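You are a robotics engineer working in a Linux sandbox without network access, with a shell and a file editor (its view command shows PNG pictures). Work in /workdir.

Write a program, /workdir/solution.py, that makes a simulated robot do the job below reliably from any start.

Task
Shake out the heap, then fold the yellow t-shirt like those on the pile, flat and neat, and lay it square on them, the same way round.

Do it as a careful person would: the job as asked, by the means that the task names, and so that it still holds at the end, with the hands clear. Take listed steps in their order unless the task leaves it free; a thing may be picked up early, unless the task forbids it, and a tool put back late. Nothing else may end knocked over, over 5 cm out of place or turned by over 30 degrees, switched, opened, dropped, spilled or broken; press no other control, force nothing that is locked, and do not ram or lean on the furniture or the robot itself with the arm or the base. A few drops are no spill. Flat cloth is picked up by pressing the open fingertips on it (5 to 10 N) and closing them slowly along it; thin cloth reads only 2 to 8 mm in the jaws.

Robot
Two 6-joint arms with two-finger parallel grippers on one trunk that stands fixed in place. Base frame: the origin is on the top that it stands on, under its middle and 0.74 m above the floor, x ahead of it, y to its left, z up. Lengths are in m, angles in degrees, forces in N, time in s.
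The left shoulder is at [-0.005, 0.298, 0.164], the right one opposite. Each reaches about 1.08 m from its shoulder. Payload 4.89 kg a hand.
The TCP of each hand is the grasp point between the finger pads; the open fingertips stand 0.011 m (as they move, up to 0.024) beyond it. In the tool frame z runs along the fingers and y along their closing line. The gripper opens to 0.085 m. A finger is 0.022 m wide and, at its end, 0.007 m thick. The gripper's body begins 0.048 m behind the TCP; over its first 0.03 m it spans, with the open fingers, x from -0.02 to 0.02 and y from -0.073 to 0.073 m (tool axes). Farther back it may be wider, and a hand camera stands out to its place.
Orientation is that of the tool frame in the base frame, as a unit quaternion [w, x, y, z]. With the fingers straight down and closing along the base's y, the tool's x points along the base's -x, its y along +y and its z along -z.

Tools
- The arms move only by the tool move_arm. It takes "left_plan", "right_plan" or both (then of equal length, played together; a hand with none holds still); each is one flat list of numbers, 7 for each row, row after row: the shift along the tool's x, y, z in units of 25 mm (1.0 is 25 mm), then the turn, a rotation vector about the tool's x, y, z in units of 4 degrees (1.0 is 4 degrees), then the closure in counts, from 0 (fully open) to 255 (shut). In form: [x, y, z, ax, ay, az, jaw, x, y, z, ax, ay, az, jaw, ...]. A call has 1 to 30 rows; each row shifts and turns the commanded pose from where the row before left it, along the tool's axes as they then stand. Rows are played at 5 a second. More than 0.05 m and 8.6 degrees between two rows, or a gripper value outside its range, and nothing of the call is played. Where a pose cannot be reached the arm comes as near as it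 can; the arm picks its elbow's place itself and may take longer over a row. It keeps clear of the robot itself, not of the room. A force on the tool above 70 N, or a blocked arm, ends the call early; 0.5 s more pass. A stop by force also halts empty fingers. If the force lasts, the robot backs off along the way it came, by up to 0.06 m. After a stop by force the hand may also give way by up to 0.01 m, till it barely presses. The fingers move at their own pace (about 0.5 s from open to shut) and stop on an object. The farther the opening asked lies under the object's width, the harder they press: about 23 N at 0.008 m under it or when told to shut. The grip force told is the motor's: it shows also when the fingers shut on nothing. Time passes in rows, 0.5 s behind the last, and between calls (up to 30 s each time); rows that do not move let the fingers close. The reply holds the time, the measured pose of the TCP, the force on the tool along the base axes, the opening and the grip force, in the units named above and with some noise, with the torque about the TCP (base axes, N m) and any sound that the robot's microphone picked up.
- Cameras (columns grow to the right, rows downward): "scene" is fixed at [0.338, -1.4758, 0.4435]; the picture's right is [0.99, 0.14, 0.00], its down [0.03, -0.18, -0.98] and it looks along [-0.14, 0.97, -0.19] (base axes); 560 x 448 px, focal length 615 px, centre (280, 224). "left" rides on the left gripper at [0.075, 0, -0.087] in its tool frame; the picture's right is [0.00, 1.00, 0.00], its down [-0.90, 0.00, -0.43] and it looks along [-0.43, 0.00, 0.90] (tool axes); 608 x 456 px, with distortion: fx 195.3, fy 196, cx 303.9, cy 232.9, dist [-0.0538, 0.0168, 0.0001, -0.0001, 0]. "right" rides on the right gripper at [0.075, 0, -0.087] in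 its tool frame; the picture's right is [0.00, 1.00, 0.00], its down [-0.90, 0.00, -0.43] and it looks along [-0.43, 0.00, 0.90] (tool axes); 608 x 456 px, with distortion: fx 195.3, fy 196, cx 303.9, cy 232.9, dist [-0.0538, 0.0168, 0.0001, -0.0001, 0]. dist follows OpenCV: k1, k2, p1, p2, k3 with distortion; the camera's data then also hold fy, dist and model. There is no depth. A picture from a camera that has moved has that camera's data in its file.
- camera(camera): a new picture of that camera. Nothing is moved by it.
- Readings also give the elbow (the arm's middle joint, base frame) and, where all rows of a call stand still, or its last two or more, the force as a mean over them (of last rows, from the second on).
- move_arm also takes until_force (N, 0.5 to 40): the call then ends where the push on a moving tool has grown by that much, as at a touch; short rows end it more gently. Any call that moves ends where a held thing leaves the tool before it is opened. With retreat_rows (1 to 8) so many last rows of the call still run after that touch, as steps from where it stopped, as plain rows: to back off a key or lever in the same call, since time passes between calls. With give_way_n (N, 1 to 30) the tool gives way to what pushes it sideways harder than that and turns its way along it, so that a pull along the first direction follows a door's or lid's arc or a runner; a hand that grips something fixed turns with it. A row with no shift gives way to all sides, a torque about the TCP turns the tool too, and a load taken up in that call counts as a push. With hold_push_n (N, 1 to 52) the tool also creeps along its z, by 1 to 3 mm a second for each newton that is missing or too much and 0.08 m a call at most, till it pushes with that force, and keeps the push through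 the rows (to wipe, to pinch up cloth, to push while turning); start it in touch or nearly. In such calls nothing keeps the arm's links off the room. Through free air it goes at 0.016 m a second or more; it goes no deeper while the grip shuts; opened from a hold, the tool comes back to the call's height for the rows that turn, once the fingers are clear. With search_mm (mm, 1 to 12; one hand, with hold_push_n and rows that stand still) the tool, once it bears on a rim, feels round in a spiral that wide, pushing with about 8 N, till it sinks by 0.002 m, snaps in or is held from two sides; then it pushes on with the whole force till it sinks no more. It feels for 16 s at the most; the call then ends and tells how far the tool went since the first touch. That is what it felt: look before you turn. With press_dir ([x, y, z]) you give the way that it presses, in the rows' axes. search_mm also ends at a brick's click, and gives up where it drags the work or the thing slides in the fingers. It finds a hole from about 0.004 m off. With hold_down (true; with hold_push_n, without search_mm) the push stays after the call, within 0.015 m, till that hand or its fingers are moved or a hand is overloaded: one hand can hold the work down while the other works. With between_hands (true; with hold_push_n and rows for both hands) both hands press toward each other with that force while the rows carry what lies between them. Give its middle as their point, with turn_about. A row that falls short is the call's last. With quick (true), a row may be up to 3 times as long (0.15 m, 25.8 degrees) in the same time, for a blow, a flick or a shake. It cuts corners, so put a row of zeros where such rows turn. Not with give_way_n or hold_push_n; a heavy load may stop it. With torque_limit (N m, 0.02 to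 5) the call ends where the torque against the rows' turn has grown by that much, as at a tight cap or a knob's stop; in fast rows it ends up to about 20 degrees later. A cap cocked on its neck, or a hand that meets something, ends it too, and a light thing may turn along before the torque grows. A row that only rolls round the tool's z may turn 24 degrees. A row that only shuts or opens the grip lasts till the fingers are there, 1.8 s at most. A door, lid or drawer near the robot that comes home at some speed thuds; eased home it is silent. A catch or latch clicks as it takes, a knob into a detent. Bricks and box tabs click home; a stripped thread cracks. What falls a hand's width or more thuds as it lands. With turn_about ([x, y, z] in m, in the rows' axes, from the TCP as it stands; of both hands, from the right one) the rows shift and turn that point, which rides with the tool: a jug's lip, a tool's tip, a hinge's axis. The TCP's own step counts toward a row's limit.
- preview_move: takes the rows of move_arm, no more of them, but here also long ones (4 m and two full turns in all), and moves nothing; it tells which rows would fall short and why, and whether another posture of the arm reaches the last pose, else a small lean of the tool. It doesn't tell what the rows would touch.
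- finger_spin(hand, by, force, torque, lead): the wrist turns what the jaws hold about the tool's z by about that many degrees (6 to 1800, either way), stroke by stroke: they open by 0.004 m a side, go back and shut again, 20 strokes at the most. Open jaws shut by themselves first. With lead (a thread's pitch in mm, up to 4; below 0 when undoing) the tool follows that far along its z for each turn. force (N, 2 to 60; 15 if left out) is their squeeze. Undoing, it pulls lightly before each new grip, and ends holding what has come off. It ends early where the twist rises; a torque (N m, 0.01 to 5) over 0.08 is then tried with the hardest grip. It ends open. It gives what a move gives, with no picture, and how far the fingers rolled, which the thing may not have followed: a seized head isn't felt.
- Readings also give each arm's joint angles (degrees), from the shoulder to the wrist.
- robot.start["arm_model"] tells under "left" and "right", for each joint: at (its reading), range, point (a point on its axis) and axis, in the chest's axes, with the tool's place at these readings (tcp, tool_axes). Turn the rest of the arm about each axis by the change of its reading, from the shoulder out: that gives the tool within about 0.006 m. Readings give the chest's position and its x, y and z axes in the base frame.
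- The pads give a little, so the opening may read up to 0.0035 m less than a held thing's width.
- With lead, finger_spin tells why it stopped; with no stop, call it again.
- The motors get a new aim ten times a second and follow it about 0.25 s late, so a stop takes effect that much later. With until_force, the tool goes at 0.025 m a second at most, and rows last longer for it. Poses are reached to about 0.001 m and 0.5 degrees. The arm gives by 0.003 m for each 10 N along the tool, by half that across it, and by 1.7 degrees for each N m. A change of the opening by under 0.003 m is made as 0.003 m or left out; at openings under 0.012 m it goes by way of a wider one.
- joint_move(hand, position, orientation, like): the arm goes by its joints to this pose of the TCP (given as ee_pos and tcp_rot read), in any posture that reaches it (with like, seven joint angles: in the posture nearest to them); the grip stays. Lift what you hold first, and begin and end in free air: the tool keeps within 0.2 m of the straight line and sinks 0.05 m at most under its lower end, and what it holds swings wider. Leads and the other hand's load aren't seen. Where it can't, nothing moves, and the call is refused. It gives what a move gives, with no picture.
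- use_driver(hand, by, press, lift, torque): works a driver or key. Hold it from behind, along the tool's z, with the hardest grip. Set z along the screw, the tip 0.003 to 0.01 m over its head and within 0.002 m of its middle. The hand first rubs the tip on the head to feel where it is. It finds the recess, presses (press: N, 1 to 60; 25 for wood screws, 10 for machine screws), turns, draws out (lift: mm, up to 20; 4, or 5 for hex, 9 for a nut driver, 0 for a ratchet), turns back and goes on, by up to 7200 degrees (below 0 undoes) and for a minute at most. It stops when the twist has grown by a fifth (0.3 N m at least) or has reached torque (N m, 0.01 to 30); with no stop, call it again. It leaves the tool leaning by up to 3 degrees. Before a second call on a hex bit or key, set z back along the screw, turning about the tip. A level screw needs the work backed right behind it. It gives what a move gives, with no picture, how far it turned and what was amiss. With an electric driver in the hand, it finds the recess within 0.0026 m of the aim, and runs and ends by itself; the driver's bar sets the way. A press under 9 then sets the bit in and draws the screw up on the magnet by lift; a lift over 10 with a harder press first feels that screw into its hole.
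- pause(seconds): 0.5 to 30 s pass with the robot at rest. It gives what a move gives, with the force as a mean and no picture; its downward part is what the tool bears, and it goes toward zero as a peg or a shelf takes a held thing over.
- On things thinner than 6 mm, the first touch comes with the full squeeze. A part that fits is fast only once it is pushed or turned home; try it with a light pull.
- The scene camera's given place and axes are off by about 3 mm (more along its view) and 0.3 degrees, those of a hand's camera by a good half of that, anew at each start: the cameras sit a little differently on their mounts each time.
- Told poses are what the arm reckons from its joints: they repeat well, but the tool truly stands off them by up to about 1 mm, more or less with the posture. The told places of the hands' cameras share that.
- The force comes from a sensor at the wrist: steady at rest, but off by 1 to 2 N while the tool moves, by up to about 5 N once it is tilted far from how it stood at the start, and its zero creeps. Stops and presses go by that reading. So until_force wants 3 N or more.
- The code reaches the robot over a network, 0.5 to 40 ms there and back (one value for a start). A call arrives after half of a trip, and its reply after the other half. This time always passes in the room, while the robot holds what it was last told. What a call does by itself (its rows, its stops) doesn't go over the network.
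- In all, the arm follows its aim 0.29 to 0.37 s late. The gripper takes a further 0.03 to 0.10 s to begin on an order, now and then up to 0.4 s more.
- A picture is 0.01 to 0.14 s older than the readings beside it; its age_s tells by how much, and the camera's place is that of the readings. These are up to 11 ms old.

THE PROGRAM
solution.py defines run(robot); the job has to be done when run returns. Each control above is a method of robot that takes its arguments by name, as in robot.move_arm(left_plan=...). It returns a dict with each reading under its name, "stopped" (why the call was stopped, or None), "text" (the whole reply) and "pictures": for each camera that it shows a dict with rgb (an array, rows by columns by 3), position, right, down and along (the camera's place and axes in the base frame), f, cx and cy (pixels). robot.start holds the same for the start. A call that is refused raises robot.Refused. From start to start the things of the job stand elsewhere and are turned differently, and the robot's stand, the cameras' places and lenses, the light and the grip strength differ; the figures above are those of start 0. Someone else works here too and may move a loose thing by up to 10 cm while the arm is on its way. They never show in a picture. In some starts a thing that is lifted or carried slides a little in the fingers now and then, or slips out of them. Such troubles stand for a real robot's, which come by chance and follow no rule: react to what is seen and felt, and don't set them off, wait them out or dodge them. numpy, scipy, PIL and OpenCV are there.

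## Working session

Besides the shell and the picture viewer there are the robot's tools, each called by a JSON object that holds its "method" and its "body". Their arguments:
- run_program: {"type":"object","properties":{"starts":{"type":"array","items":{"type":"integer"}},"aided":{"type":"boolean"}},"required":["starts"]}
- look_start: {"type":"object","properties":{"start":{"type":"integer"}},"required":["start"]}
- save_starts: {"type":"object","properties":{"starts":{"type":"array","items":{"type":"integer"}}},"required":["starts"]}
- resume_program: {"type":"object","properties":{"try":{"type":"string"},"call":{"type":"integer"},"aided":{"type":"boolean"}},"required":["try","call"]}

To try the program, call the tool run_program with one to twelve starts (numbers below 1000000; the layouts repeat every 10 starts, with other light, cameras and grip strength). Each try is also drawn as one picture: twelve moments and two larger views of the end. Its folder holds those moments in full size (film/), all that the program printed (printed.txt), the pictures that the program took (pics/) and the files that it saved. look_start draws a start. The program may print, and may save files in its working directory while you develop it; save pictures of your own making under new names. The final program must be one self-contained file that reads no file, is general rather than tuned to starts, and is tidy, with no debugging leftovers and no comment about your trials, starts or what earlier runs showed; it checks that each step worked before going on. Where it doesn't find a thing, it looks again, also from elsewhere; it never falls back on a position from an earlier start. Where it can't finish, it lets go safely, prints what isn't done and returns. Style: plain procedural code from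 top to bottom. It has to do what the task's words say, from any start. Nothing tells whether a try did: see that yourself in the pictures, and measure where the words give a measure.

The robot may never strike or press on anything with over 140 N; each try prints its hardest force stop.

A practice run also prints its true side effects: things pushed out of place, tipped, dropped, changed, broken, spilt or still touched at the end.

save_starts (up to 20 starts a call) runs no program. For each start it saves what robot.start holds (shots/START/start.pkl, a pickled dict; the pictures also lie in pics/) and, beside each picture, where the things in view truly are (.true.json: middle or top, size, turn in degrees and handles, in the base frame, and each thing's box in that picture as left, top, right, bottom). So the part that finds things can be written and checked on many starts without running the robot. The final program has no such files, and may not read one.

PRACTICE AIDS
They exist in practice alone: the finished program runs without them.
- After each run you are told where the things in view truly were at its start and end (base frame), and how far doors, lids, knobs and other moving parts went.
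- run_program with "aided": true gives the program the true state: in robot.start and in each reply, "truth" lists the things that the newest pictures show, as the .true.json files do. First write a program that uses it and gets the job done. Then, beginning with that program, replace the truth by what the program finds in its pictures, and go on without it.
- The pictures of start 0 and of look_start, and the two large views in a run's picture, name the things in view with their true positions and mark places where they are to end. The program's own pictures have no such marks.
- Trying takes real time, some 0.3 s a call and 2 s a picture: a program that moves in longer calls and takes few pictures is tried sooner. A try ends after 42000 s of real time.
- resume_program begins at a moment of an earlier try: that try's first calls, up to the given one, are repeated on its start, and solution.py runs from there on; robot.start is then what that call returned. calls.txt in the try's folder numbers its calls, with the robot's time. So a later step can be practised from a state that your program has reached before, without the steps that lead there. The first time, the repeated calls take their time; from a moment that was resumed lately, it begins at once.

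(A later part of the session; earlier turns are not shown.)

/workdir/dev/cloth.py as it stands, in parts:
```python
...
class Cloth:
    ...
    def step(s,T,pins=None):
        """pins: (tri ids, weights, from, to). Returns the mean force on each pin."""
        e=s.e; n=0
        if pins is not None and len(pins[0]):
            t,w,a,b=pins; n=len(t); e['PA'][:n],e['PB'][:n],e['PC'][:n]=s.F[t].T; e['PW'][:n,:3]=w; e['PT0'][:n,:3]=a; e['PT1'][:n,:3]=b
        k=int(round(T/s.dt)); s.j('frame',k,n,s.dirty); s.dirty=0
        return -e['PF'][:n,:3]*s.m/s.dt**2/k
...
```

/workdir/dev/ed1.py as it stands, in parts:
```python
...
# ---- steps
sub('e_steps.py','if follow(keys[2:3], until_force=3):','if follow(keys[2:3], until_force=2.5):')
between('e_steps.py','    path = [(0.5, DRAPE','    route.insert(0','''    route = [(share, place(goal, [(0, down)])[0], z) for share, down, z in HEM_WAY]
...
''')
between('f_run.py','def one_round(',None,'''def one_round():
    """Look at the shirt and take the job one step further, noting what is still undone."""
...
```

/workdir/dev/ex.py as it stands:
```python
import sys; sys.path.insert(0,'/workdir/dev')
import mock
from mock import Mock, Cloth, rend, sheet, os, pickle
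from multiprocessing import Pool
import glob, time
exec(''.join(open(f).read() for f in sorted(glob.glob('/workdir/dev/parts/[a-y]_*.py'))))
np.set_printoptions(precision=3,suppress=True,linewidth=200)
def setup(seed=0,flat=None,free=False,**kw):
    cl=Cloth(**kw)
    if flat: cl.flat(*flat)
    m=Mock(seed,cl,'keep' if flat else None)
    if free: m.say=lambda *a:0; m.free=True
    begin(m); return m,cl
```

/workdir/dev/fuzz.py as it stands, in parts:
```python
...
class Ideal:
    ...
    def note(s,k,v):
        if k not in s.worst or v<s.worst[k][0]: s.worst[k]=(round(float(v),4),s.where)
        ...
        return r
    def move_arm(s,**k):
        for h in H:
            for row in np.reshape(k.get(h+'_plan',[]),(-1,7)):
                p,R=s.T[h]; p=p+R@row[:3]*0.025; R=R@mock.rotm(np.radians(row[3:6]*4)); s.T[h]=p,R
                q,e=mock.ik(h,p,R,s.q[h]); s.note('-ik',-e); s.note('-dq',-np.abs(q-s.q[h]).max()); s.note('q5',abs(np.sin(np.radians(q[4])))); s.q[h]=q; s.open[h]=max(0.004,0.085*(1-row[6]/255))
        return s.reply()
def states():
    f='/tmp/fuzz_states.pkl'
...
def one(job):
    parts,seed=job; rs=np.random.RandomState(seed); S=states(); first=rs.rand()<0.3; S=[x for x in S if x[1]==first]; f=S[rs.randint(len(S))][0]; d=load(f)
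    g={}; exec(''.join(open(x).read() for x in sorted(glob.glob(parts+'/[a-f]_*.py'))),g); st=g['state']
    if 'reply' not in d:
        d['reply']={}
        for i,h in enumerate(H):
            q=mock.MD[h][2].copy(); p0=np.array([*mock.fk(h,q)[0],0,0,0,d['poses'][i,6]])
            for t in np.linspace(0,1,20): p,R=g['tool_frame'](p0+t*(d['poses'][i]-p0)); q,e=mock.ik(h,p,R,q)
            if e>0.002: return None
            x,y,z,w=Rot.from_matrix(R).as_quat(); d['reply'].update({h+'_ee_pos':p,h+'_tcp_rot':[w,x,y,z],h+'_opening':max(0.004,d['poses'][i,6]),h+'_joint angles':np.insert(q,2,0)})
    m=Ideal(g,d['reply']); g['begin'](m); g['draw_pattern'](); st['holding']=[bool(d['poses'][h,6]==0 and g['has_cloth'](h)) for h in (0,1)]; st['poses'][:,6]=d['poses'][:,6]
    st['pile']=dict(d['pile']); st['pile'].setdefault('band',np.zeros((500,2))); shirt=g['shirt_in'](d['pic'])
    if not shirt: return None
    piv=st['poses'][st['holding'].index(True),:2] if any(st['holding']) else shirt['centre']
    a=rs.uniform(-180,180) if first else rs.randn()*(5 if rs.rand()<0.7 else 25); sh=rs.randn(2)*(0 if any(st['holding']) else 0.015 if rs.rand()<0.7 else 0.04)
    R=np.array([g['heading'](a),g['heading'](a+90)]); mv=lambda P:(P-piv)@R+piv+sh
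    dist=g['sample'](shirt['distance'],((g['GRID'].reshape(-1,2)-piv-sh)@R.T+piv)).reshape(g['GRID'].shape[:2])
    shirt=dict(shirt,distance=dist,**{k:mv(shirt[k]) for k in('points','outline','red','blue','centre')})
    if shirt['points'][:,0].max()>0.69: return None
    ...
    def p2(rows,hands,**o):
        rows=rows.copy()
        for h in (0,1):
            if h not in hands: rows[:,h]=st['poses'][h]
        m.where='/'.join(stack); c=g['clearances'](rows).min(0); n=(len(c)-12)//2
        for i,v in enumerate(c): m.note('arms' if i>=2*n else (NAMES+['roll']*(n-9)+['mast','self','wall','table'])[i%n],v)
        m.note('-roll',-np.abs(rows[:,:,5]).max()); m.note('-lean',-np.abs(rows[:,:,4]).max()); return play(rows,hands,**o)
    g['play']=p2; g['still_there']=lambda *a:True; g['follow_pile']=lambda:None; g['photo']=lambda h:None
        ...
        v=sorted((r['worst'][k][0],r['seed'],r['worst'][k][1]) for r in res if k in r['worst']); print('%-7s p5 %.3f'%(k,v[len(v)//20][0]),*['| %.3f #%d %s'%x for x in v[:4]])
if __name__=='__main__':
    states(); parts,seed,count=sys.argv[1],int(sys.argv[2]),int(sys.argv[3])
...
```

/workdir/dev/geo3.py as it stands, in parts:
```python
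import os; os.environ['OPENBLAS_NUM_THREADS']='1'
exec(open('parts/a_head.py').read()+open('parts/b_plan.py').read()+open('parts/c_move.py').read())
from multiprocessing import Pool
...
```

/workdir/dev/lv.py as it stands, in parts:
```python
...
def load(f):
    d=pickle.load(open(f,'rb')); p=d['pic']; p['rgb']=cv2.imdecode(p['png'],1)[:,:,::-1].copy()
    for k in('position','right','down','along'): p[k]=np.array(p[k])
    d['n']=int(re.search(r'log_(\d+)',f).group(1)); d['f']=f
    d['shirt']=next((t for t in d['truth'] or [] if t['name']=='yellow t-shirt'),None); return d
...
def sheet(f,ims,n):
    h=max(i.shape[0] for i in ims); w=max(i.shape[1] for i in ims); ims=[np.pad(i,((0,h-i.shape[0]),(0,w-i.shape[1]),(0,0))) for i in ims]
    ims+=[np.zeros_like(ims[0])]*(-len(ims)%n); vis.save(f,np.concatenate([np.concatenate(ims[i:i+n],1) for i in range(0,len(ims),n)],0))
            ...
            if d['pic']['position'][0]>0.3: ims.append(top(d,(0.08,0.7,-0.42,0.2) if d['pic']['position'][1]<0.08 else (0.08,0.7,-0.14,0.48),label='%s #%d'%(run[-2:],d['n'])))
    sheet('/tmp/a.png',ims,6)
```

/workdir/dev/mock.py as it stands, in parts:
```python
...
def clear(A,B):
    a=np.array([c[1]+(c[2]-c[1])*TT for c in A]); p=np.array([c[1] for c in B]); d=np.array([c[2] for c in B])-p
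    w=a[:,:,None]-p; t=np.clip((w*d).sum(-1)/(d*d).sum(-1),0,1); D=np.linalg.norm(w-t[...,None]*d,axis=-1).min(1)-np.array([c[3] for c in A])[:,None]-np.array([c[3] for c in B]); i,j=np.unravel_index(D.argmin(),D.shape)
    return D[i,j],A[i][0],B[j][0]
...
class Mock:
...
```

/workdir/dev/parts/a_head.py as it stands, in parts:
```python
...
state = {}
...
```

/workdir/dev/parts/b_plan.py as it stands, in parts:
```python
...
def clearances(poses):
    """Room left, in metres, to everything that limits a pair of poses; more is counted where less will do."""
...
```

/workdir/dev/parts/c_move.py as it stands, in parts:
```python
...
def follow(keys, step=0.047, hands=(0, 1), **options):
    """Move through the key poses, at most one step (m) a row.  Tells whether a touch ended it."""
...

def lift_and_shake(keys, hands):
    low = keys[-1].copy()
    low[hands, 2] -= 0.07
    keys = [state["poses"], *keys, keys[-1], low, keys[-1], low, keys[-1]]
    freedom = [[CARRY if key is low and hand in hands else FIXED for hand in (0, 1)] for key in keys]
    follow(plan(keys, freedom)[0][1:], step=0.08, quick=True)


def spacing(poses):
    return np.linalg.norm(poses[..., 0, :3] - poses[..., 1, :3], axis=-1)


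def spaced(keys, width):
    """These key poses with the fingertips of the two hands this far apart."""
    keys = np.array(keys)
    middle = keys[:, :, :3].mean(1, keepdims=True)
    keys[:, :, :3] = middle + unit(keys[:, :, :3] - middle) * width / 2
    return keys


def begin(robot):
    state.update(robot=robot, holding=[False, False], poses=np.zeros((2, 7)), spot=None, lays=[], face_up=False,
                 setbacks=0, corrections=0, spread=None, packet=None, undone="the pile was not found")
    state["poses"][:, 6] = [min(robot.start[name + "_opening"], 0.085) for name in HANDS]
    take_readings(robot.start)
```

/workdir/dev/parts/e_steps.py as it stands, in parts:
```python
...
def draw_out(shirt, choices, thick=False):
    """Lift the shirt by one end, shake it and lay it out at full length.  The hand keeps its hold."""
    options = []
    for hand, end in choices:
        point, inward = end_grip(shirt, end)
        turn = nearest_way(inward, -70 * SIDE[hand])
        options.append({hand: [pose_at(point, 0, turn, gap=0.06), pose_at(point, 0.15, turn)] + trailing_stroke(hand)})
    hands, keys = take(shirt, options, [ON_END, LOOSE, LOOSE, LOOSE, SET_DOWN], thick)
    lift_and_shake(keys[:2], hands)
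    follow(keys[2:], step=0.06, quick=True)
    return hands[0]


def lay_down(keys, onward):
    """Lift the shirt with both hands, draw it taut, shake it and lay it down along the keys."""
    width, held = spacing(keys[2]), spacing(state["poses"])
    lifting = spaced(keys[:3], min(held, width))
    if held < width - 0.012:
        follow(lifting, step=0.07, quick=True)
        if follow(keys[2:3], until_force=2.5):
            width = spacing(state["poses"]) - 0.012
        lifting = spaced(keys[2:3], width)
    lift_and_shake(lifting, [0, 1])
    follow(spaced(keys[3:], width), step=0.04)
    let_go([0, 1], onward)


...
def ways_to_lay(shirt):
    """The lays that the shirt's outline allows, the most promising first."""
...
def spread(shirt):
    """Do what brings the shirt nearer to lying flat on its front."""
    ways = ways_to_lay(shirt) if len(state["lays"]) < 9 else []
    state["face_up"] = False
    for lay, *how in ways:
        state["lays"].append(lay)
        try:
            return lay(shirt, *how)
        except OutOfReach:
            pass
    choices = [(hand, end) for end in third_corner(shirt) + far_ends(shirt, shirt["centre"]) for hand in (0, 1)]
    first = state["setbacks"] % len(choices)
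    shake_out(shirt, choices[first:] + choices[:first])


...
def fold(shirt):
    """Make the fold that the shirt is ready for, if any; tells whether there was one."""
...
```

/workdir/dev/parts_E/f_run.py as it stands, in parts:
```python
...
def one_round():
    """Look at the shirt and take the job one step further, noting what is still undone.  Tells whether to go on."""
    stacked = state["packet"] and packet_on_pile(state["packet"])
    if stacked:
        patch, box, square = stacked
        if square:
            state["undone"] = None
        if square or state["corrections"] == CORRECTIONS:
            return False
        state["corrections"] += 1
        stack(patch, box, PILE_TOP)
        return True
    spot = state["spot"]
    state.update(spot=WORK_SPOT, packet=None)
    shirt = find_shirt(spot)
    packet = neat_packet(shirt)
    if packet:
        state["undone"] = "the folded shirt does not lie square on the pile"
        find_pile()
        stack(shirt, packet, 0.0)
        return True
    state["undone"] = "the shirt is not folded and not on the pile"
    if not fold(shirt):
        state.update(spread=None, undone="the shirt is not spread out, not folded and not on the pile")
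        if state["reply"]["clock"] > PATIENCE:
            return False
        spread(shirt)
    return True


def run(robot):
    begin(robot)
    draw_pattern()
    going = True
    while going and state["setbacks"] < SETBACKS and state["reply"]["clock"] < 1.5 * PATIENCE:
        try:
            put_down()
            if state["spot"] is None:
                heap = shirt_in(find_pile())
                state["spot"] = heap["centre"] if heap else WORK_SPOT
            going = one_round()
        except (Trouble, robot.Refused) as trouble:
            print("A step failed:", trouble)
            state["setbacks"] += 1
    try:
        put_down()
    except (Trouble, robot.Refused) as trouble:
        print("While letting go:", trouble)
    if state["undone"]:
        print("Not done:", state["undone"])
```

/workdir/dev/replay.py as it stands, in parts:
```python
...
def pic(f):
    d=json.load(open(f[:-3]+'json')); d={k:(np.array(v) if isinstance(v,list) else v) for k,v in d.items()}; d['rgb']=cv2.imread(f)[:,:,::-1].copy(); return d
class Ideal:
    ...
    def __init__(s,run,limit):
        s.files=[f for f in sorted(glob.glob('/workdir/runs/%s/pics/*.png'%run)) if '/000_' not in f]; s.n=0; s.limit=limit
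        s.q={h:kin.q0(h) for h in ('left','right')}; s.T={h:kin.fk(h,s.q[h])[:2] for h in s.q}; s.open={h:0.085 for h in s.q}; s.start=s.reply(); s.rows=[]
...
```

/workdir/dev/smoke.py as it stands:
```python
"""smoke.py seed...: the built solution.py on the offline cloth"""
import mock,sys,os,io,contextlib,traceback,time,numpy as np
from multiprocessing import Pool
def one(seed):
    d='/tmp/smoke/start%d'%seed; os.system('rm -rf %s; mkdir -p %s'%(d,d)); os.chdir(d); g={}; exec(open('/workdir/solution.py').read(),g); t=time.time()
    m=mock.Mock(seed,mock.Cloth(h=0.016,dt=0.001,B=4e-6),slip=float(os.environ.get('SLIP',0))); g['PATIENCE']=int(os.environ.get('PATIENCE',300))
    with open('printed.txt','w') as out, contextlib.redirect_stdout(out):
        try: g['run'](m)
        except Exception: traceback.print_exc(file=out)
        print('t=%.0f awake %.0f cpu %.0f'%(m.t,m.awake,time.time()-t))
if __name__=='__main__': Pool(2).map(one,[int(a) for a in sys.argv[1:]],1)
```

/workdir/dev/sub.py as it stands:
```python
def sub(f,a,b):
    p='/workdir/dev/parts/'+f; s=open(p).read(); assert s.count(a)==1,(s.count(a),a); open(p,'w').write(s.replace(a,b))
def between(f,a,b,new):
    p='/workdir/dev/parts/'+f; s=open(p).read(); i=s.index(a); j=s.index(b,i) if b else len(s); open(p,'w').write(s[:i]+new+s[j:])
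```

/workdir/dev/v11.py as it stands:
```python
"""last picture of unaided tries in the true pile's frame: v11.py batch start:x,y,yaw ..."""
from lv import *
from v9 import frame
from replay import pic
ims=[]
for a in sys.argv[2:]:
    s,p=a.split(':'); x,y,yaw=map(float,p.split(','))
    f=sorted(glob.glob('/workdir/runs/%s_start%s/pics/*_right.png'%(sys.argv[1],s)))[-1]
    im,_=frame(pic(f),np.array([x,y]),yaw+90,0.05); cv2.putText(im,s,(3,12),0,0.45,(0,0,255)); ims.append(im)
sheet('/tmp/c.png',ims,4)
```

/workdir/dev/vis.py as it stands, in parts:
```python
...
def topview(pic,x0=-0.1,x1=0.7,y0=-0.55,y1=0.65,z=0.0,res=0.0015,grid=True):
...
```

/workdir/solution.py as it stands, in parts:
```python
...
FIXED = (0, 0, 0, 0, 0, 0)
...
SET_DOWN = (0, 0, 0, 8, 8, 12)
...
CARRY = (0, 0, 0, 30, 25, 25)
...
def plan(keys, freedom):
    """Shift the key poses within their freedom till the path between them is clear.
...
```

```bash
cd /workdir/dev; cat > t41.py <<'E'
import fuzz,sys,numpy as np,builtins
src=open('fuzz.py').read().replace("m.note('-roll'","[print(m.where,r[0],r[1],'%.3f'%cc.min(),cc.argmin(),'sp %.3f'%g['spacing'](r)) for r,cc in zip(rows,g['clearances'](rows)) if (cc.min()<0.021)]; m.note('-roll'")
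src=src.replace("    seen=[]\n","""    seen=[]; ch=g['choose']
    def ch2(o,fr,**k):
        r=ch(o,fr,**k); print('   chosen',[i for i,x in enumerate(o) if x is r[0]],len(o),'key0',r[1][0,0],r[1][0,1],'room %.3f'%g['clearances'](r[1]).min()); return r
    g['choose']=ch2
""")
g={'__name__':'x'}; exec(src,g)
for s in sys.argv[2:]: r=g['one']((sys.argv[1],int(s))); print('==',s,r['f'],r['end'])
E
python t41.py parts 420 139 327 345 11 214 2>&1 | cut -c1-220
```

```text
   chosen [0] 1 key0 [ 0.152 -0.01   0.    92.186  0.     0.615  0.04 ] [ 0.238 -0.322  0.    92.186  0.    30.451  0.04 ] room 0.031
   chosen [0] 1 key0 [ 0.461 -0.1    0.41   0.     0.     1.754  0.085] [ 0.42 -0.54  0.28 25.    0.    0.    0.04] room 0.070
== 420 016_start75/log_147_look_left.pkl the way of the arms is not clear [fold_over/pinch]
   chosen [0] 1 key0 [ 0.179 -0.017  0.    99.158  0.     1.3    0.04 ] [ 0.283 -0.327  0.    99.158  0.    26.688  0.04 ] room 0.030
fold_over [  0.19   -0.016   0.03  103.361   5.024   4.949   0.   ] [  0.288  -0.327   0.014 108.862  -4.357  51.114   0.   ] 0.011 28 sp 0.326
fold_over [  0.193  -0.015   0.038 104.412   6.28    5.861   0.   ] [  0.289  -0.326   0.016 111.288  -5.447  57.221   0.   ] 0.011 28 sp 0.326
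   chosen [0] 1 key0 [ 0.461 -0.1    0.41   0.     0.     1.754  0.085] [ 0.42 -0.54  0.28 25.    0.    0.    0.04] room 0.070
== 139 016_start73/log_102_look_left.pkl ok
   chosen [0] 1 key0 [ 0.187  0.009  0.    92.385  0.     0.329  0.04 ] [ 0.254 -0.311  0.    92.385  0.    24.386  0.04 ] room 0.032
fold_over [ 0.198  0.01   0.03  95.398  2.936  1.253  0.   ] [  0.258  -0.31    0.014 103.751  -4.537  50.249   0.   ] 0.013 28 sp 0.326
fold_over [ 0.201  0.01   0.038 96.151  3.67   1.485  0.   ] [  0.26   -0.31    0.016 106.592  -5.671  56.715   0.   ] 0.011 28 sp 0.326
   chosen [0] 1 key0 [ 0.461 -0.1    0.41   0.     0.     1.754  0.085] [ 0.42 -0.54  0.28 25.    0.    0.    0.04] room 0.070
== 327 016_start73/log_102_look_left.pkl ok
   chosen [0] 1 key0 [ 0.32  -0.146  0.    22.413  0.     0.914  0.06 ] [ 0.638  0.144  0.    36.796  0.    -9.721  0.06 ] room 0.030
lay_between [  0.332   0.196   0.43  -98.878   8.917 -16.609   0.   ] [   0.248   -0.276    0.43  -119.182   -9.43    24.144    0.   ] 0.018 16 sp 0.480
   chosen [0] 1 key0 [ 0.461 -0.1    0.41   0.     0.     1.754  0.085] [ 0.42 -0.54  0.28 25.    0.    0.    0.04] room 0.070
== 345 012_start48/log_149_look_left.pkl ok
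   chosen [0] 16 key0 [  0.167  -0.31    0.    -87.764   0.     -7.944   0.06 ] [  0.105  -0.787   0.35  -31.146  -4.245 -31.569   0.04 ] room 0.033
   chosen [0] 1 key0 [ 0.461 -0.1    0.41   0.     0.     1.754  0.085] [ 0.42 -0.54  0.28 25.    0.    0.    0.04] room 0.070
== 11 014_start58/log_004_look_left.pkl there is no clear way for the arms []
   chosen [0] 14 key0 [  0.24   -0.305   0.    -61.955   0.     -1.423   0.06 ] [  0.138  -0.827   0.35  -30.379   3.176 -14.422   0.04 ] room 0.035
   chosen [0] 1 key0 [ 0.461 -0.1    0.41   0.     0.     1.754  0.085] [ 0.42 -0.54  0.28 25.    0.    0.    0.04] room 0.070
== 214 016_start75/log_004_look_left.pkl there is no clear way for the arms []
```

```bash
cd /workdir/dev; python - <<'E'
from sub import sub
sub('c_move.py','setbacks=0, corrections=0,','setbacks=0, stuck=0, corrections=0,')
sub('e_steps.py','''    ways = ways_to_lay(shirt) if len(state["lays"]) < 9 else []''','''    ways = ways_to_lay(shirt) if len(state["lays"]) < 9 and state["stuck"] < 4 else []''')
sub('f_run.py','''    """Look at the shirt and take the job one step further, noting what is still undone.  Tells whether to go on."""''',
'''    """Look at the shirt and take the job one step further, noting what is still undone.  Tells whether to go on.

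    After several failed rounds in a row, it goes back to an earlier step.
    """''')
sub('f_run.py','''    if packet:
''','''    if packet and state["stuck"] < 4:
''')
sub('f_run.py','''    if not fold(shirt):
''','''    if state["stuck"] >= 2 or not fold(shirt):
''')
sub('f_run.py','''            going = one_round()
''','''            going = one_round()
            state["stuck"] = 0
''')
sub('f_run.py','''            state["setbacks"] += 1
''','''            state["setbacks"] += 1
            state["stuck"] += 1
''')
E
grep -n "def one_round" -A45 parts/*.py | cut -c1-150 | head -70; ./build.sh
```

```text
parts/f_run.py:27:def one_round():
parts/f_run.py-28-    """Look at the shirt and take the job one step further, noting what is still undone.  Tells whether to go on.
parts/f_run.py-29-
parts/f_run.py-30-    After several failed rounds in a row, it goes back to an earlier step.
parts/f_run.py-31-    """
parts/f_run.py-32-    stacked = state["packet"] and packet_on_pile(state["packet"])
parts/f_run.py-33-    if stacked:
parts/f_run.py-34-        patch, box, square = stacked
parts/f_run.py-35-        if square:
parts/f_run.py-36-            state["undone"] = None
parts/f_run.py-37-        if square or state["corrections"] == CORRECTIONS:
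parts/f_run.py-38-            return False
parts/f_run.py-39-        state["corrections"] += 1
parts/f_run.py-40-        stack(patch, box, PILE_TOP)
parts/f_run.py-41-        return True
parts/f_run.py-42-    spot = state["spot"]
parts/f_run.py-43-    state.update(spot=WORK_SPOT, packet=None)
parts/f_run.py-44-    shirt = find_shirt(spot)
parts/f_run.py-45-    packet = neat_packet(shirt)
parts/f_run.py-46-    if packet and state["stuck"] < 4:
parts/f_run.py-47-        state["undone"] = "the folded shirt does not lie square on the pile"
parts/f_run.py-48-        find_pile()
parts/f_run.py-49-        stack(shirt, packet, 0.0)
parts/f_run.py-50-        return True
parts/f_run.py-51-    state["undone"] = "the shirt is not folded and not on the pile"
parts/f_run.py-52-    if state["stuck"] >= 2 or not fold(shirt):
parts/f_run.py-53-        state.update(spread=None, undone="the shirt is not spread out, not folded and not on the pile")
parts/f_run.py-54-        if state["reply"]["clock"] > PATIENCE:
parts/f_run.py-55-            return False
parts/f_run.py-56-        spread(shirt)
parts/f_run.py-57-    return True
parts/f_run.py-58-
parts/f_run.py-59-
parts/f_run.py-60-def run(robot):
parts/f_run.py-61-    begin(robot)
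parts/f_run.py-62-    draw_pattern()
parts/f_run.py-63-    going = True
parts/f_run.py-64-    while going and state["setbacks"] < SETBACKS and state["reply"]["clock"] < 1.5 * PATIENCE:
parts/f_run.py-65-        try:
parts/f_run.py-66-            put_down()
parts/f_run.py-67-            if state["spot"] is None:
parts/f_run.py-68-                heap = shirt_in(find_pile())
parts/f_run.py-69-                state["spot"] = heap["centre"] if heap else WORK_SPOT
parts/f_run.py-70-            going = one_round()
parts/f_run.py-71-            state["stuck"] = 0
parts/f_run.py-72-        except (Trouble, robot.Refused) as trouble:
1193 ../solution.py
```

```bash
cd /workdir/dev; SLIP=0.02 PATIENCE=150 timeout 560 python smoke.py 3 4; for s in 3 4; do tail -n 8 /tmp/smoke/start$s/printed.txt; done; cp -r parts parts_F
```

```text
A step failed: the way of the arms is not clear
      (slip left t=165.8)
A step failed: the shirt slipped out of the left hand
      (slip right t=172.3)
A step failed: the shirt slipped out of the right hand
Not done: the shirt is not spread out, not folded and not on the pile
t=179 awake 172 cpu 150
      (slip left t=13.7)
A step failed: the shirt slipped out of the left hand
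A step failed: the way of the arms is not clear
Not done: the shirt is not spread out, not folded and not on the pile
t=210 awake 169 cpu 175
```

```bash
cd /workdir/dev; cat /tmp/smoke/start3/printed.txt /tmp/smoke/start4/printed.txt; cat > smoke3.py <<'E'
"""as smoke.py, telling where the path check fires"""
import mock,sys,os,io,contextlib,traceback,time,numpy as np
from multiprocessing import Pool
np.set_printoptions(precision=3,suppress=True,linewidth=220)
def one(seed):
    d='/tmp/smoke/start%d'%seed; os.system('rm -rf %s; mkdir -p %s'%(d,d)); os.chdir(d); g={}; exec(open('/workdir/solution.py').read(),g); t=time.time()
    m=mock.Mock(seed,mock.Cloth(h=0.016,dt=0.001,B=4e-6),slip=float(os.environ.get('SLIP',0))); g['PATIENCE']=int(os.environ.get('PATIENCE',300)); lr=g['leaves_room']
    def lr2(room,enough):
        if room<0.012 and enough<0.01:
            fr=sys._getframe(1); rows=np.array(fr.f_locals['rows']); c=g['clearances'](rows); i=c.min(1).argmin()
            print('TIGHT t=%.0f %.3f item %d row %d/%d'%(m.t,room,c[i].argmin(),i,len(rows)),[f.name for f in traceback.extract_stack()[-7:-1]],g['state']['holding'],'\n   ',*rows[i],'\n   from',*g['state']['poses'],'\n   to',*rows[-1])
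        return lr(room,enough)
    g['leaves_room']=lr2
    with open('printed.txt','w') as out, contextlib.redirect_stdout(out):
        try: g['run'](m)
        except Exception: traceback.print_exc(file=out)
        print('t=%.0f awake %.0f cpu %.0f'%(m.t,m.awake,time.time()-t))
if __name__=='__main__': Pool(2).map(one,[int(a) for a in sys.argv[1:]],1)
E
SLIP=0.02 PATIENCE=150 timeout 560 python smoke3.py 3 4; cat /tmp/smoke/start3/printed.txt /tmp/smoke/start4/printed.txt | grep -A3 TIGHT
```

```text
A step failed: the way of the arms is not clear
      (slip left t=165.8)
A step failed: the shirt slipped out of the left hand
      (slip right t=172.3)
A step failed: the shirt slipped out of the right hand
Not done: the shirt is not spread out, not folded and not on the pile
t=179 awake 172 cpu 150
      (slip left t=13.7)
A step failed: the shirt slipped out of the left hand
A step failed: the way of the arms is not clear
Not done: the shirt is not spread out, not folded and not on the pile
t=210 awake 169 cpu 175
TIGHT t=76 0.002 item 16 row 2/15 ['one_round', 'spread', 'shake_out', 'lay_between', 'lay_down', 'follow'] [np.True_, np.True_] 
    [   0.277    0.167    0.33  -100.       0.     -20.       0.   ] [  0.203  -0.247   0.33   84.845  12.012 -35.505   0.   ] 
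   from [   0.326    0.167    0.43  -100.       0.     -20.       0.   ] [  0.254  -0.247   0.43   83.889   9.331 -32.066   0.   ] 
   to [   0.582    0.097    0.02  -100.       0.     -10.       0.   ] [  0.508  -0.317   0.02   80.881   2.546 -14.929   0.   ]
--
TIGHT t=112 0.003 item 16 row 2/15 ['one_round', 'spread', 'lay_by_sleeves', 'lay_between', 'lay_down', 'follow'] [True, np.True_] 
    [   0.276    0.166    0.33  -100.       0.     -20.       0.   ] [  0.204  -0.246   0.33   84.845  12.012 -35.505   0.   ] 
   from [   0.326    0.166    0.43  -100.       0.     -20.       0.   ] [  0.254  -0.246   0.43   83.889   9.331 -32.066   0.   ] 
   to [   0.581    0.096    0.02  -100.       0.     -10.       0.   ] [  0.509  -0.316   0.02   80.881   2.546 -14.929   0.   ]
```

```bash
cd /workdir/dev; python - <<'E'
from sub import sub,between
between('c_move.py','def lift_and_shake','def spacing','''def cleared(keys):
    """These key poses, with the hands that hold the shirt turned as far as the arms need to stay clear."""
    freedom = [[allowed if held else FIXED for held in state["holding"]]
               for allowed in [FIXED] + [CARRY] * (len(keys) - 1) + [SET_DOWN]]
    return plan([state["poses"], *keys], freedom)[0][1:]


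def lift_and_shake(keys):
    low = keys[-1].copy()
    low[state["holding"], 2] -= 0.07
    follow(cleared([*keys, keys[-1], low, keys[-1], low, keys[-1]]), step=0.08, quick=True)


''')
sub('e_steps.py','lift_and_shake(keys[:2], hands)','lift_and_shake(keys[:2])')
sub('e_steps.py','''        follow(lifting, step=0.07, quick=True)
        if follow(keys[2:3], until_force=2.5):
            width = spacing(state["poses"]) - 0.012
        lifting = spaced(keys[2:3], width)
    lift_and_shake(lifting, [0, 1])
    follow(spaced(keys[3:], width), step=0.04)
''','''        lifting = cleared(lifting)
        follow(lifting, step=0.07, quick=True)
        if follow(spaced(lifting[2:], width), until_force=2.5):
            width = spacing(state["poses"]) - 0.012
        lifting = spaced(lifting[2:], width)
    lift_and_shake(lifting)
    follow(cleared(spaced(keys[3:], width)), step=0.04)
''')
s=open('fuzz.py').read()
s=s.replace("""    def move_arm(s,**k):
        for h in H:
""","""    def move_arm(s,**k):
        if k.get('until_force')==2.5 and s.rs.rand()<0.85:
            f=s.rs.rand()
            for h in H: k[h+'_plan']=(np.reshape(k[h+'_plan'],(-1,7))*([f]*6+[1])).ravel()
            del k['until_force']; return dict(s.move_arm(**k),stopped='touch')
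        for h in H:
""").replace("m=Ideal(g,d['reply']);","m=Ideal(g,d['reply']); m.rs=rs;").replace("first=rs.rand()<0.3","first=rs.rand()<0.15")
open('fuzz.py','w').write(s)
E
./build.sh; grep -n '"holding"\]\[hand\] = \|"holding"\] = ' ../solution.py; (time python fuzz.py parts 1000 640) 2>&1 | cut -c1-260
```

```text
1199 ../solution.py
408:            state["holding"][hand] = has_cloth(hand)
428:        state["holding"][hand] = False
1126:    state["holding"] = [hand in held for hand in (0, 1)]
614 Counter({('draw_out',): 255, ('lay_between',): 137, ('lay_by_hem',): 117, ('fold_over',): 89, ('stack',): 16})
   249 ('ok', ('draw_out',)) [1000, 1002, 1004, 1005, 1006]
   137 ('ok', ('lay_between',)) [1014, 1024, 1026, 1038, 1043]
   117 ('ok', ('lay_by_hem',)) [1001, 1010, 1011, 1016, 1020]
   89 ('ok', ('fold_over',)) [1007, 1009, 1013, 1021, 1023]
   16 ('ok', ('stack',)) [1072, 1074, 1114, 1176, 1272]
   6 ('there is no clear way for the arms []', ('draw_out',)) [1067, 1208, 1222, 1490, 1564]
-dq     p5 -23.867 | -40.930 #1069 lay_between | -39.654 #1338 lay_between | -38.797 #1014 lay_between | -35.481 #1220 look/travel
-ik     p5 -0.000 | -0.000 #1000 let_go | -0.000 #1001 lay_by_hem/travel | -0.000 #1002 look/travel | -0.000 #1004 draw_out/lift_and_shake
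-lean   p5 -40.000 | -65.117 #1254 lay_between | -42.442 #1120 fold_over | -41.152 #1220 fold_over/let_go | -40.951 #1421 fold_over
-roll   p5 -55.459 | -70.334 #1058 draw_out/lift_and_shake | -70.334 #1069 lay_between | -70.334 #1277 draw_out/lift_and_shake | -70.334 #1331 draw_out/lift_and_shake
arms    p5 0.025 | 0.005 #1606 fold_over | 0.013 #1193 fold_over | 0.013 #1335 lay_between/travel | 0.015 #1409 draw_out/travel
far     p5 0.032 | 0.018 #1528 lay_by_hem/travel | 0.020 #1404 lay_by_hem/travel | 0.021 #1122 lay_by_hem/travel | 0.021 #1245 lay_by_hem/travel
mast    p5 0.035 | 0.019 #1412 lay_between | 0.021 #1497 lay_between | 0.024 #1359 lay_between | 0.025 #1206 lay_between
near    p5 0.034 | 0.029 #1413 lay_by_hem/pinch | 0.031 #1528 lay_by_hem/pinch | 0.032 #1275 fold_over/pinch | 0.032 #1135 lay_by_hem/pinch
q5      p5 0.704 | 0.414 #1503 lay_between | 0.436 #1331 draw_out/lift_and_shake | 0.450 #1030 draw_out/lift_and_shake | 0.451 #1316 draw_out/lift_and_shake
radius  p5 0.048 | 0.033 #1254 lay_between | 0.034 #1412 lay_between | 0.034 #1207 lay_between | 0.035 #1072 stack
roll    p5 0.080 | 0.035 #1058 draw_out/lift_and_shake | 0.035 #1069 lay_between | 0.035 #1277 draw_out/lift_and_shake | 0.035 #1316 draw_out/lift_and_shake
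self    p5 0.047 | 0.028 #1294 stack/let_go | 0.028 #1487 stack/let_go | 0.028 #1594 stack/let_go | 0.028 #1176 stack/let_go
sing    p5 0.151 | 0.064 #1503 lay_between | 0.071 #1331 draw_out/lift_and_shake | 0.075 #1030 draw_out/lift_and_shake | 0.075 #1316 draw_out/lift_and_shake
spin    p5 0.059 | 0.032 #1254 lay_between | 0.033 #1412 lay_between/pinch | 0.034 #1132 lay_between/travel | 0.034 #1559 lay_between/pinch
table   p5 0.061 | 0.035 #1275 fold_over | 0.035 #1464 fold_over | 0.035 #1606 fold_over | 0.035 #1238 fold_over
wall    p5 0.034 | 0.024 #1263 lay_by_hem/pinch | 0.024 #1393 lay_between/pinch | 0.026 #1427 fold_over/travel | 0.027 #1254 lay_between/travel

real	8m1.516s
user	15m34.102s
sys	0m6.438s
```

```bash
cd /workdir/dev; python t41.py parts 1606 1193 2>&1 | cut -c1-220; python - <<'E'
from ex import *
for g in (0,0.04):
    p=np.array([[0.193,-0.015,0.038,104.412,6.28,5.861,g],[0.289,-0.326,0.016,111.288,-5.447,57.221,g]]); c=clearances(p); print(g,c.min(),c.argmin(),c[20:])
E
```

```text
   chosen [0] 1 key0 [ 0.171  0.014  0.    94.869  0.     0.028  0.04 ] [ 0.264 -0.3    0.    94.869  0.    20.955  0.04 ] room 0.033
fold_over [ 0.186  0.015  0.038 97.498  1.823  0.111  0.   ] [  0.269  -0.3     0.016 105.18   -8.269  51.689   0.   ] 0.005 28 sp 0.327
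fold_over [ 0.189  0.015  0.046 98.024  2.188  0.127  0.   ] [  0.27   -0.3     0.019 107.242  -9.923  57.836   0.   ] 0.009 28 sp 0.327
   chosen [0] 1 key0 [ 0.461 -0.1    0.41   0.     0.     1.754  0.085] [ 0.42 -0.54  0.28 25.    0.    0.    0.04] room 0.070
== 1606 014_start58/log_143_look_left.pkl ok
   chosen [0] 1 key0 [  0.144  -0.006   0.    -85.645   0.     -0.872   0.04 ] [ 0.274 -0.307  0.    94.355  0.    20.195  0.04 ] room 0.033
fold_over [  0.168  -0.004   0.061 -84.502  -3.14   -4.016   0.   ] [  0.28   -0.307   0.018 109.495 -10.982  56.869   0.   ] 0.013 29 sp 0.326
   chosen [0] 1 key0 [ 0.461 -0.1    0.41   0.     0.     1.754  0.085] [ 0.42 -0.54  0.28 25.    0.    0.    0.04] room 0.070
== 1193 012_start49/log_178_look_left.pkl ok
0 0.010344777775675796 28 [0.425 0.369 0.39  0.344 0.25  0.16  0.114 0.044 0.01  0.096 0.055 0.115]
0.04 0.010319304918913997 28 [0.426 0.37  0.387 0.342 0.25  0.161 0.114 0.044 0.01  0.097 0.054 0.111]
```

```bash
cd /workdir/dev; (SLIP=0.015 PATIENCE=200 timeout 1700 python smoke3.py 3 4 5 6 7 8 9 10 11 12 > /dev/null 2>&1; for s in 3 4 5 6 7 8 9 10 11 12; do echo "-- $s"; cut -c1-200 /tmp/smoke/start$s/printed.txt | grep -v "(slip\|slipped"; done)
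```

```text
Still running in the background as job /tmp/bash_jobs.1000/7a5749b49340 (pid 4549).
```

```bash
cat /tmp/bash_jobs.1000/7a5749b49340/stdout
```

```text
-- 3
Not done: the shirt is not spread out, not folded and not on the pile
t=240 awake 235 cpu 129
-- 4
Not done: the shirt is not spread out, not folded and not on the pile
t=251 awake 221 cpu 160
-- 5
Not done: the shirt is not spread out, not folded and not on the pile
t=286 awake 251 cpu 165
-- 6
      !! t=8.0 mast left (np.float64(0.004143025107502529), 'cam', 'bracket')
Not done: the shirt is not spread out, not folded and not on the pile
t=249 awake 216 cpu 130
-- 7
A step failed: the shirt is no longer where it was seen
Not done: the shirt is not spread out, not folded and not on the pile
t=242 awake 236 cpu 231
-- 8
Not done: the shirt is not spread out, not folded and not on the pile
t=243 awake 227 cpu 153
-- 9
Not done: the shirt is not spread out, not folded and not on the pile
t=259 awake 252 cpu 121
-- 10
Not done: the shirt is not spread out, not folded and not on the pile
t=280 awake 261 cpu 154
-- 11
Not done: the shirt is not spread out, not folded and not on the pile
t=206 awake 158 cpu 93
-- 12
Not done: the shirt is not spread out, not folded and not on the pile
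t=214 awake 149 cpu 102
```

{"method": "run_program", "body": {"starts": [84,90,91,92,93,94,95,96,97,98,99,100], "aided": false}}

```text
start 84: the program ran to its end; ended at 259 s after 111 calls; force stops 0; side effects: none; picture: runs/018_start84/film.png
truly, at the start (base frame, m): yellow t-shirt middle [0.137, -0.201, 0.03], its own corners (two of the hem, then the upper outer ends) [[0.145, -0.272, 0.002], [0.139, -0.217, 0.001], [0.239, -0.165, 0.001], [0.062, -0.261, 0.001]], the middle of its top edge [0.164, -0.114, 0.004], 20% lying open
truly, at the end (base frame, m): yellow t-shirt middle [0.096, 0.19, 0.056], its own corners (two of the hem, then the upper outer ends) [[0.161, 0.223, 0.047], [0.175, 0.17, 0.049], [0.139, 0.254, 0.067], [0.116, 0.249, 0.054]], the middle of its top edge [0.209, 0.213, 0.043], 27% lying open; folded yellow t-shirt middle [0.099, 0.179, 0.031], turned -77.0 degrees; folded yellow t-shirt middle [0.098, 0.188, 0.01], turned -80.0 degrees

start 90: the program ran to its end; ended at 205 s after 89 calls; force stops 0; side effects: none; picture: runs/018_start90/film.png
truly, at the start (base frame, m): yellow t-shirt middle [0.166, -0.209, 0.03], its own corners (two of the hem, then the upper outer ends) [[0.203, -0.225, 0.001], [0.151, -0.228, 0.001], [0.053, -0.229, 0.001], [0.206, -0.15, 0.001]], the middle of its top edge [0.147, -0.223, 0.046], 20% lying open; folded yellow t-shirt middle [0.151, 0.176, 0.031], turned -105.0 degrees
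truly, at the end (base frame, m): yellow t-shirt middle [0.152, 0.187, 0.056], its own corners (two of the hem, then the upper outer ends) [[0.24, 0.188, 0.063], [0.194, 0.117, 0.057], [0.204, 0.238, 0.068], [0.16, 0.242, 0.05]], the middle of its top edge [0.261, 0.151, 0.044], 26% lying open; folded yellow t-shirt middle [0.151, 0.176, 0.031], turned -105.0 degrees; folded yellow t-shirt middle [0.149, 0.179, 0.01], turned -107.0 degrees

start 91: the program ran to its end; ended at 190 s after 82 calls; force stops 0; side effects: none; picture: runs/018_start91/film.png
truly, at the start (base frame, m): yellow t-shirt middle [0.166, -0.209, 0.03], its own corners (two of the hem, then the upper outer ends) [[0.203, -0.225, 0.001], [0.151, -0.228, 0.001], [0.053, -0.229, 0.001], [0.206, -0.15, 0.001]], the middle of its top edge [0.147, -0.223, 0.046], 20% lying open
truly, at the end (base frame, m): yellow t-shirt middle [0.106, 0.196, 0.054], its own corners (two of the hem, then the upper outer ends) [[0.176, 0.202, 0.056], [0.192, 0.143, 0.049], [0.157, 0.239, 0.069], [0.107, 0.281, 0.042]], the middle of its top edge [0.212, 0.198, 0.043], 27% lying open; folded yellow t-shirt middle [0.109, 0.188, 0.031], turned -93.0 degrees; folded yellow t-shirt middle [0.108, 0.189, 0.01], turned -95.0 degrees

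start 92: the program ran to its end; ended at 293 s after 121 calls; force stops 0; side effects: none; picture: runs/018_start92/film.png
truly, at the start (base frame, m): yellow t-shirt middle [0.166, -0.209, 0.03], its own corners (two of the hem, then the upper outer ends) [[0.203, -0.225, 0.001], [0.151, -0.228, 0.001], [0.053, -0.229, 0.001], [0.206, -0.15, 0.001]], the middle of its top edge [0.147, -0.223, 0.046], 20% lying open
truly, at the end (base frame, m): yellow t-shirt middle [0.088, 0.194, 0.055], its own corners (two of the hem, then the upper outer ends) [[0.168, 0.193, 0.061], [0.163, 0.156, 0.048], [0.144, 0.24, 0.064], [0.118, 0.236, 0.05]], the middle of its top edge [0.198, 0.198, 0.046], 27% lying open; folded yellow t-shirt middle [0.088, 0.182, 0.031], turned -95.0 degrees; folded yellow t-shirt middle [0.087, 0.181, 0.01], turned -98.0 degrees

start 93: the program ran to its end; ended at 338 s after 148 calls; force stops 0; side effects: none; picture: runs/018_start93/film.png
truly, at the start (base frame, m): yellow t-shirt middle [0.166, -0.209, 0.03], its own corners (two of the hem, then the upper outer ends) [[0.203, -0.225, 0.001], [0.151, -0.228, 0.001], [0.053, -0.229, 0.001], [0.206, -0.15, 0.001]], the middle of its top edge [0.147, -0.223, 0.046], 20% lying open; folded yellow t-shirt middle [0.13, 0.205, 0.031], turned -107.0 degrees
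truly, at the end (base frame, m): yellow t-shirt middle [0.126, 0.22, 0.055], its own corners (two of the hem, then the upper outer ends) [[0.222, 0.233, 0.051], [0.207, 0.177, 0.053], [0.182, 0.228, 0.048], [0.128, 0.308, 0.049]], the middle of its top edge [0.232, 0.184, 0.043], 28% lying open; folded yellow t-shirt middle [0.127, 0.206, 0.031], turned -106.0 degrees; folded yellow t-shirt middle [0.125, 0.21, 0.01], turned -109.0 degrees

start 94: the program ran to its end; ended at 397 s after 160 calls; force stops 0; side effects: none; picture: runs/018_start94/film.png
truly, at the start (base frame, m): yellow t-shirt middle [0.137, -0.201, 0.03], its own corners (two of the hem, then the upper outer ends) [[0.145, -0.272, 0.002], [0.139, -0.217, 0.001], [0.239, -0.165, 0.001], [0.062, -0.261, 0.001]], the middle of its top edge [0.164, -0.115, 0.004], 20% lying open
truly, at the end (base frame, m): yellow t-shirt middle [0.092, 0.186, 0.054], its own corners (two of the hem, then the upper outer ends) [[0.177, 0.213, 0.05], [0.172, 0.155, 0.055], [0.131, 0.235, 0.056], [0.121, 0.195, 0.049]], the middle of its top edge [0.201, 0.229, 0.043], 28% lying open; folded yellow t-shirt middle [0.099, 0.178, 0.031], turned -77.0 degrees; folded yellow t-shirt middle [0.099, 0.188, 0.01], turned -80.0 degrees

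start 95: the program ran to its end; ended at 448 s after 183 calls; force stops 0; side effects: none; picture: runs/018_start95/film.png
truly, at the start (base frame, m): yellow t-shirt middle [0.166, -0.209, 0.03], its own corners (two of the hem, then the upper outer ends) [[0.203, -0.225, 0.001], [0.151, -0.228, 0.001], [0.053, -0.229, 0.001], [0.206, -0.15, 0.001]], the middle of its top edge [0.147, -0.223, 0.046], 20% lying open
truly, at the end (base frame, m): yellow t-shirt middle [0.126, 0.183, 0.054], its own corners (two of the hem, then the upper outer ends) [[0.213, 0.22, 0.051], [0.214, 0.162, 0.051], [0.158, 0.234, 0.054], [0.169, 0.164, 0.046]], the middle of its top edge [0.232, 0.195, 0.042], 26% lying open; folded yellow t-shirt middle [0.123, 0.176, 0.031], turned -81.0 degrees; folded yellow t-shirt middle [0.122, 0.185, 0.01], turned -83.0 degrees
A step failed: the shirt slipped out of the right hand

start 96: the program ran to its end; ended at 197 s after 80 calls; force stops 0; side effects: none; picture: runs/018_start96/film.png
truly, at the start (base frame, m): yellow t-shirt middle [0.137, -0.201, 0.03], its own corners (two of the hem, then the upper outer ends) [[0.145, -0.272, 0.002], [0.139, -0.217, 0.001], [0.239, -0.165, 0.001], [0.062, -0.261, 0.001]], the middle of its top edge [0.164, -0.115, 0.004], 20% lying open
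truly, at the end (base frame, m): yellow t-shirt middle [0.12, 0.209, 0.055], its own corners (two of the hem, then the upper outer ends) [[0.211, 0.238, 0.055], [0.202, 0.153, 0.059], [0.146, 0.22, 0.053], [0.133, 0.313, 0.044]], the middle of its top edge [0.231, 0.192, 0.043], 29% lying open; folded yellow t-shirt middle [0.123, 0.204, 0.031], turned -93.0 degrees; folded yellow t-shirt middle [0.121, 0.205, 0.01], turned -96.0 degrees

start 97: the program ran to its end; ended at 254 s after 110 calls; force stops 0; side effects: none; picture: runs/018_start97/film.png
truly, at the start (base frame, m): yellow t-shirt middle [0.137, -0.201, 0.03], its own corners (two of the hem, then the upper outer ends) [[0.145, -0.272, 0.002], [0.139, -0.217, 0.001], [0.239, -0.165, 0.001], [0.062, -0.261, 0.001]], the middle of its top edge [0.164, -0.114, 0.004], 20% lying open
truly, at the end (base frame, m): yellow t-shirt middle [0.111, 0.225, 0.055], its own corners (two of the hem, then the upper outer ends) [[0.167, 0.271, 0.051], [0.195, 0.235, 0.062], [0.113, 0.256, 0.059], [0.071, 0.293, 0.052]], the middle of its top edge [0.219, 0.255, 0.043], 27% lying open; folded yellow t-shirt middle [0.122, 0.216, 0.031], turned -76.0 degrees; folded yellow t-shirt middle [0.12, 0.225, 0.01], turned -78.0 degrees

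start 98: the program ran to its end; ended at 755 s after 331 calls; force stops 0; side effects: none; picture: runs/018_start98/film.png
truly, at the start (base frame, m): yellow t-shirt middle [0.137, -0.201, 0.03], its own corners (two of the hem, then the upper outer ends) [[0.145, -0.272, 0.002], [0.139, -0.217, 0.001], [0.239, -0.165, 0.001], [0.062, -0.261, 0.001]], the middle of its top edge [0.164, -0.115, 0.004], 20% lying open; folded yellow t-shirt middle [0.148, 0.191, 0.031], turned -111.0 degrees
truly, at the end (base frame, m): yellow t-shirt middle [0.479, -0.077, 0.006], its own corners (two of the hem, then the upper outer ends) [[0.252, -0.166, 0.004], [0.345, 0.136, 0.01], [0.573, 0.103, 0.008], [0.504, -0.344, 0.012]], the middle of its top edge [0.459, -0.096, 0.006], 68% lying open
Not done: the shirt is not spread out, not folded and not on the pile

start 99: the program ran to its end; ended at 217 s after 91 calls; force stops 0; side effects: none; picture: runs/018_start99/film.png
truly, at the start (base frame, m): yellow t-shirt middle [0.137, -0.201, 0.03], its own corners (two of the hem, then the upper outer ends) [[0.145, -0.272, 0.002], [0.139, -0.217, 0.001], [0.239, -0.165, 0.001], [0.062, -0.261, 0.001]], the middle of its top edge [0.164, -0.114, 0.004], 20% lying open
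truly, at the end (base frame, m): yellow t-shirt middle [0.112, 0.198, 0.056], its own corners (two of the hem, then the upper outer ends) [[0.175, 0.25, 0.054], [0.205, 0.202, 0.054], [0.14, 0.19, 0.053], [0.152, 0.2, 0.055]], the middle of its top edge [0.211, 0.234, 0.043], 26% lying open; folded yellow t-shirt middle [0.117, 0.197, 0.031], turned -72.0 degrees; folded yellow t-shirt middle [0.115, 0.204, 0.01], turned -75.0 degrees

start 100: the program ran to its end; ended at 214 s after 91 calls; force stops 0; side effects: none; picture: runs/018_start100/film.png
truly, at the start (base frame, m): yellow t-shirt middle [0.166, -0.209, 0.03], its own corners (two of the hem, then the upper outer ends) [[0.203, -0.225, 0.001], [0.151, -0.228, 0.001], [0.053, -0.229, 0.001], [0.206, -0.15, 0.001]], the middle of its top edge [0.147, -0.223, 0.046], 20% lying open
truly, at the end (base frame, m): yellow t-shirt middle [0.154, 0.186, 0.056], its own corners (two of the hem, then the upper outer ends) [[0.233, 0.174, 0.064], [0.235, 0.136, 0.057], [0.176, 0.239, 0.059], [0.167, 0.234, 0.051]], the middle of its top edge [0.254, 0.15, 0.044], 24% lying open; folded yellow t-shirt middle [0.151, 0.176, 0.031], turned -105.0 degrees; folded yellow t-shirt middle [0.149, 0.179, 0.01], turned -107.0 degrees
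```

```bash
cd /workdir/dev; cp -r parts parts_F2; python v11.py 018 84:.099,.179,-77 90:.151,.176,-105 91:.109,.188,-93 92:.088,.182,-95 93:.127,.206,-106 94:.099,.178,-77 95:.123,.176,-81 96:.123,.204,-93 97:.122,.216,-76 99:.117,.197,-72 100:.151,.176,-105 && echo ok
cat > v13.py <<'E'
"""all looks of an unaided try"""
from lv import *
from replay import pic
run=sys.argv[1]; ims=[]
F=[f for f in sorted(glob.glob('/workdir/runs/%s/pics/*.png'%run)) if '/000_' not in f]
for f in F:
    p=pic(f)
    if p['position'][2]>0.47 and p['position'][0]>0.3:
        y=-0.42 if p['position'][1]<0.08 else -0.16
        im=vis.topview(p,0.1,0.7,y,y+0.64,z=0.008,res=0.003,grid=False)[:200,:213].copy(); cv2.putText(im,f[-13:-4].strip('/s'),(3,12),0,0.45,(0,0,255)); ims.append(im)
sheet('/tmp/a.png',ims,6)
E
python v13.py 018_start98
```

```text
ok
```

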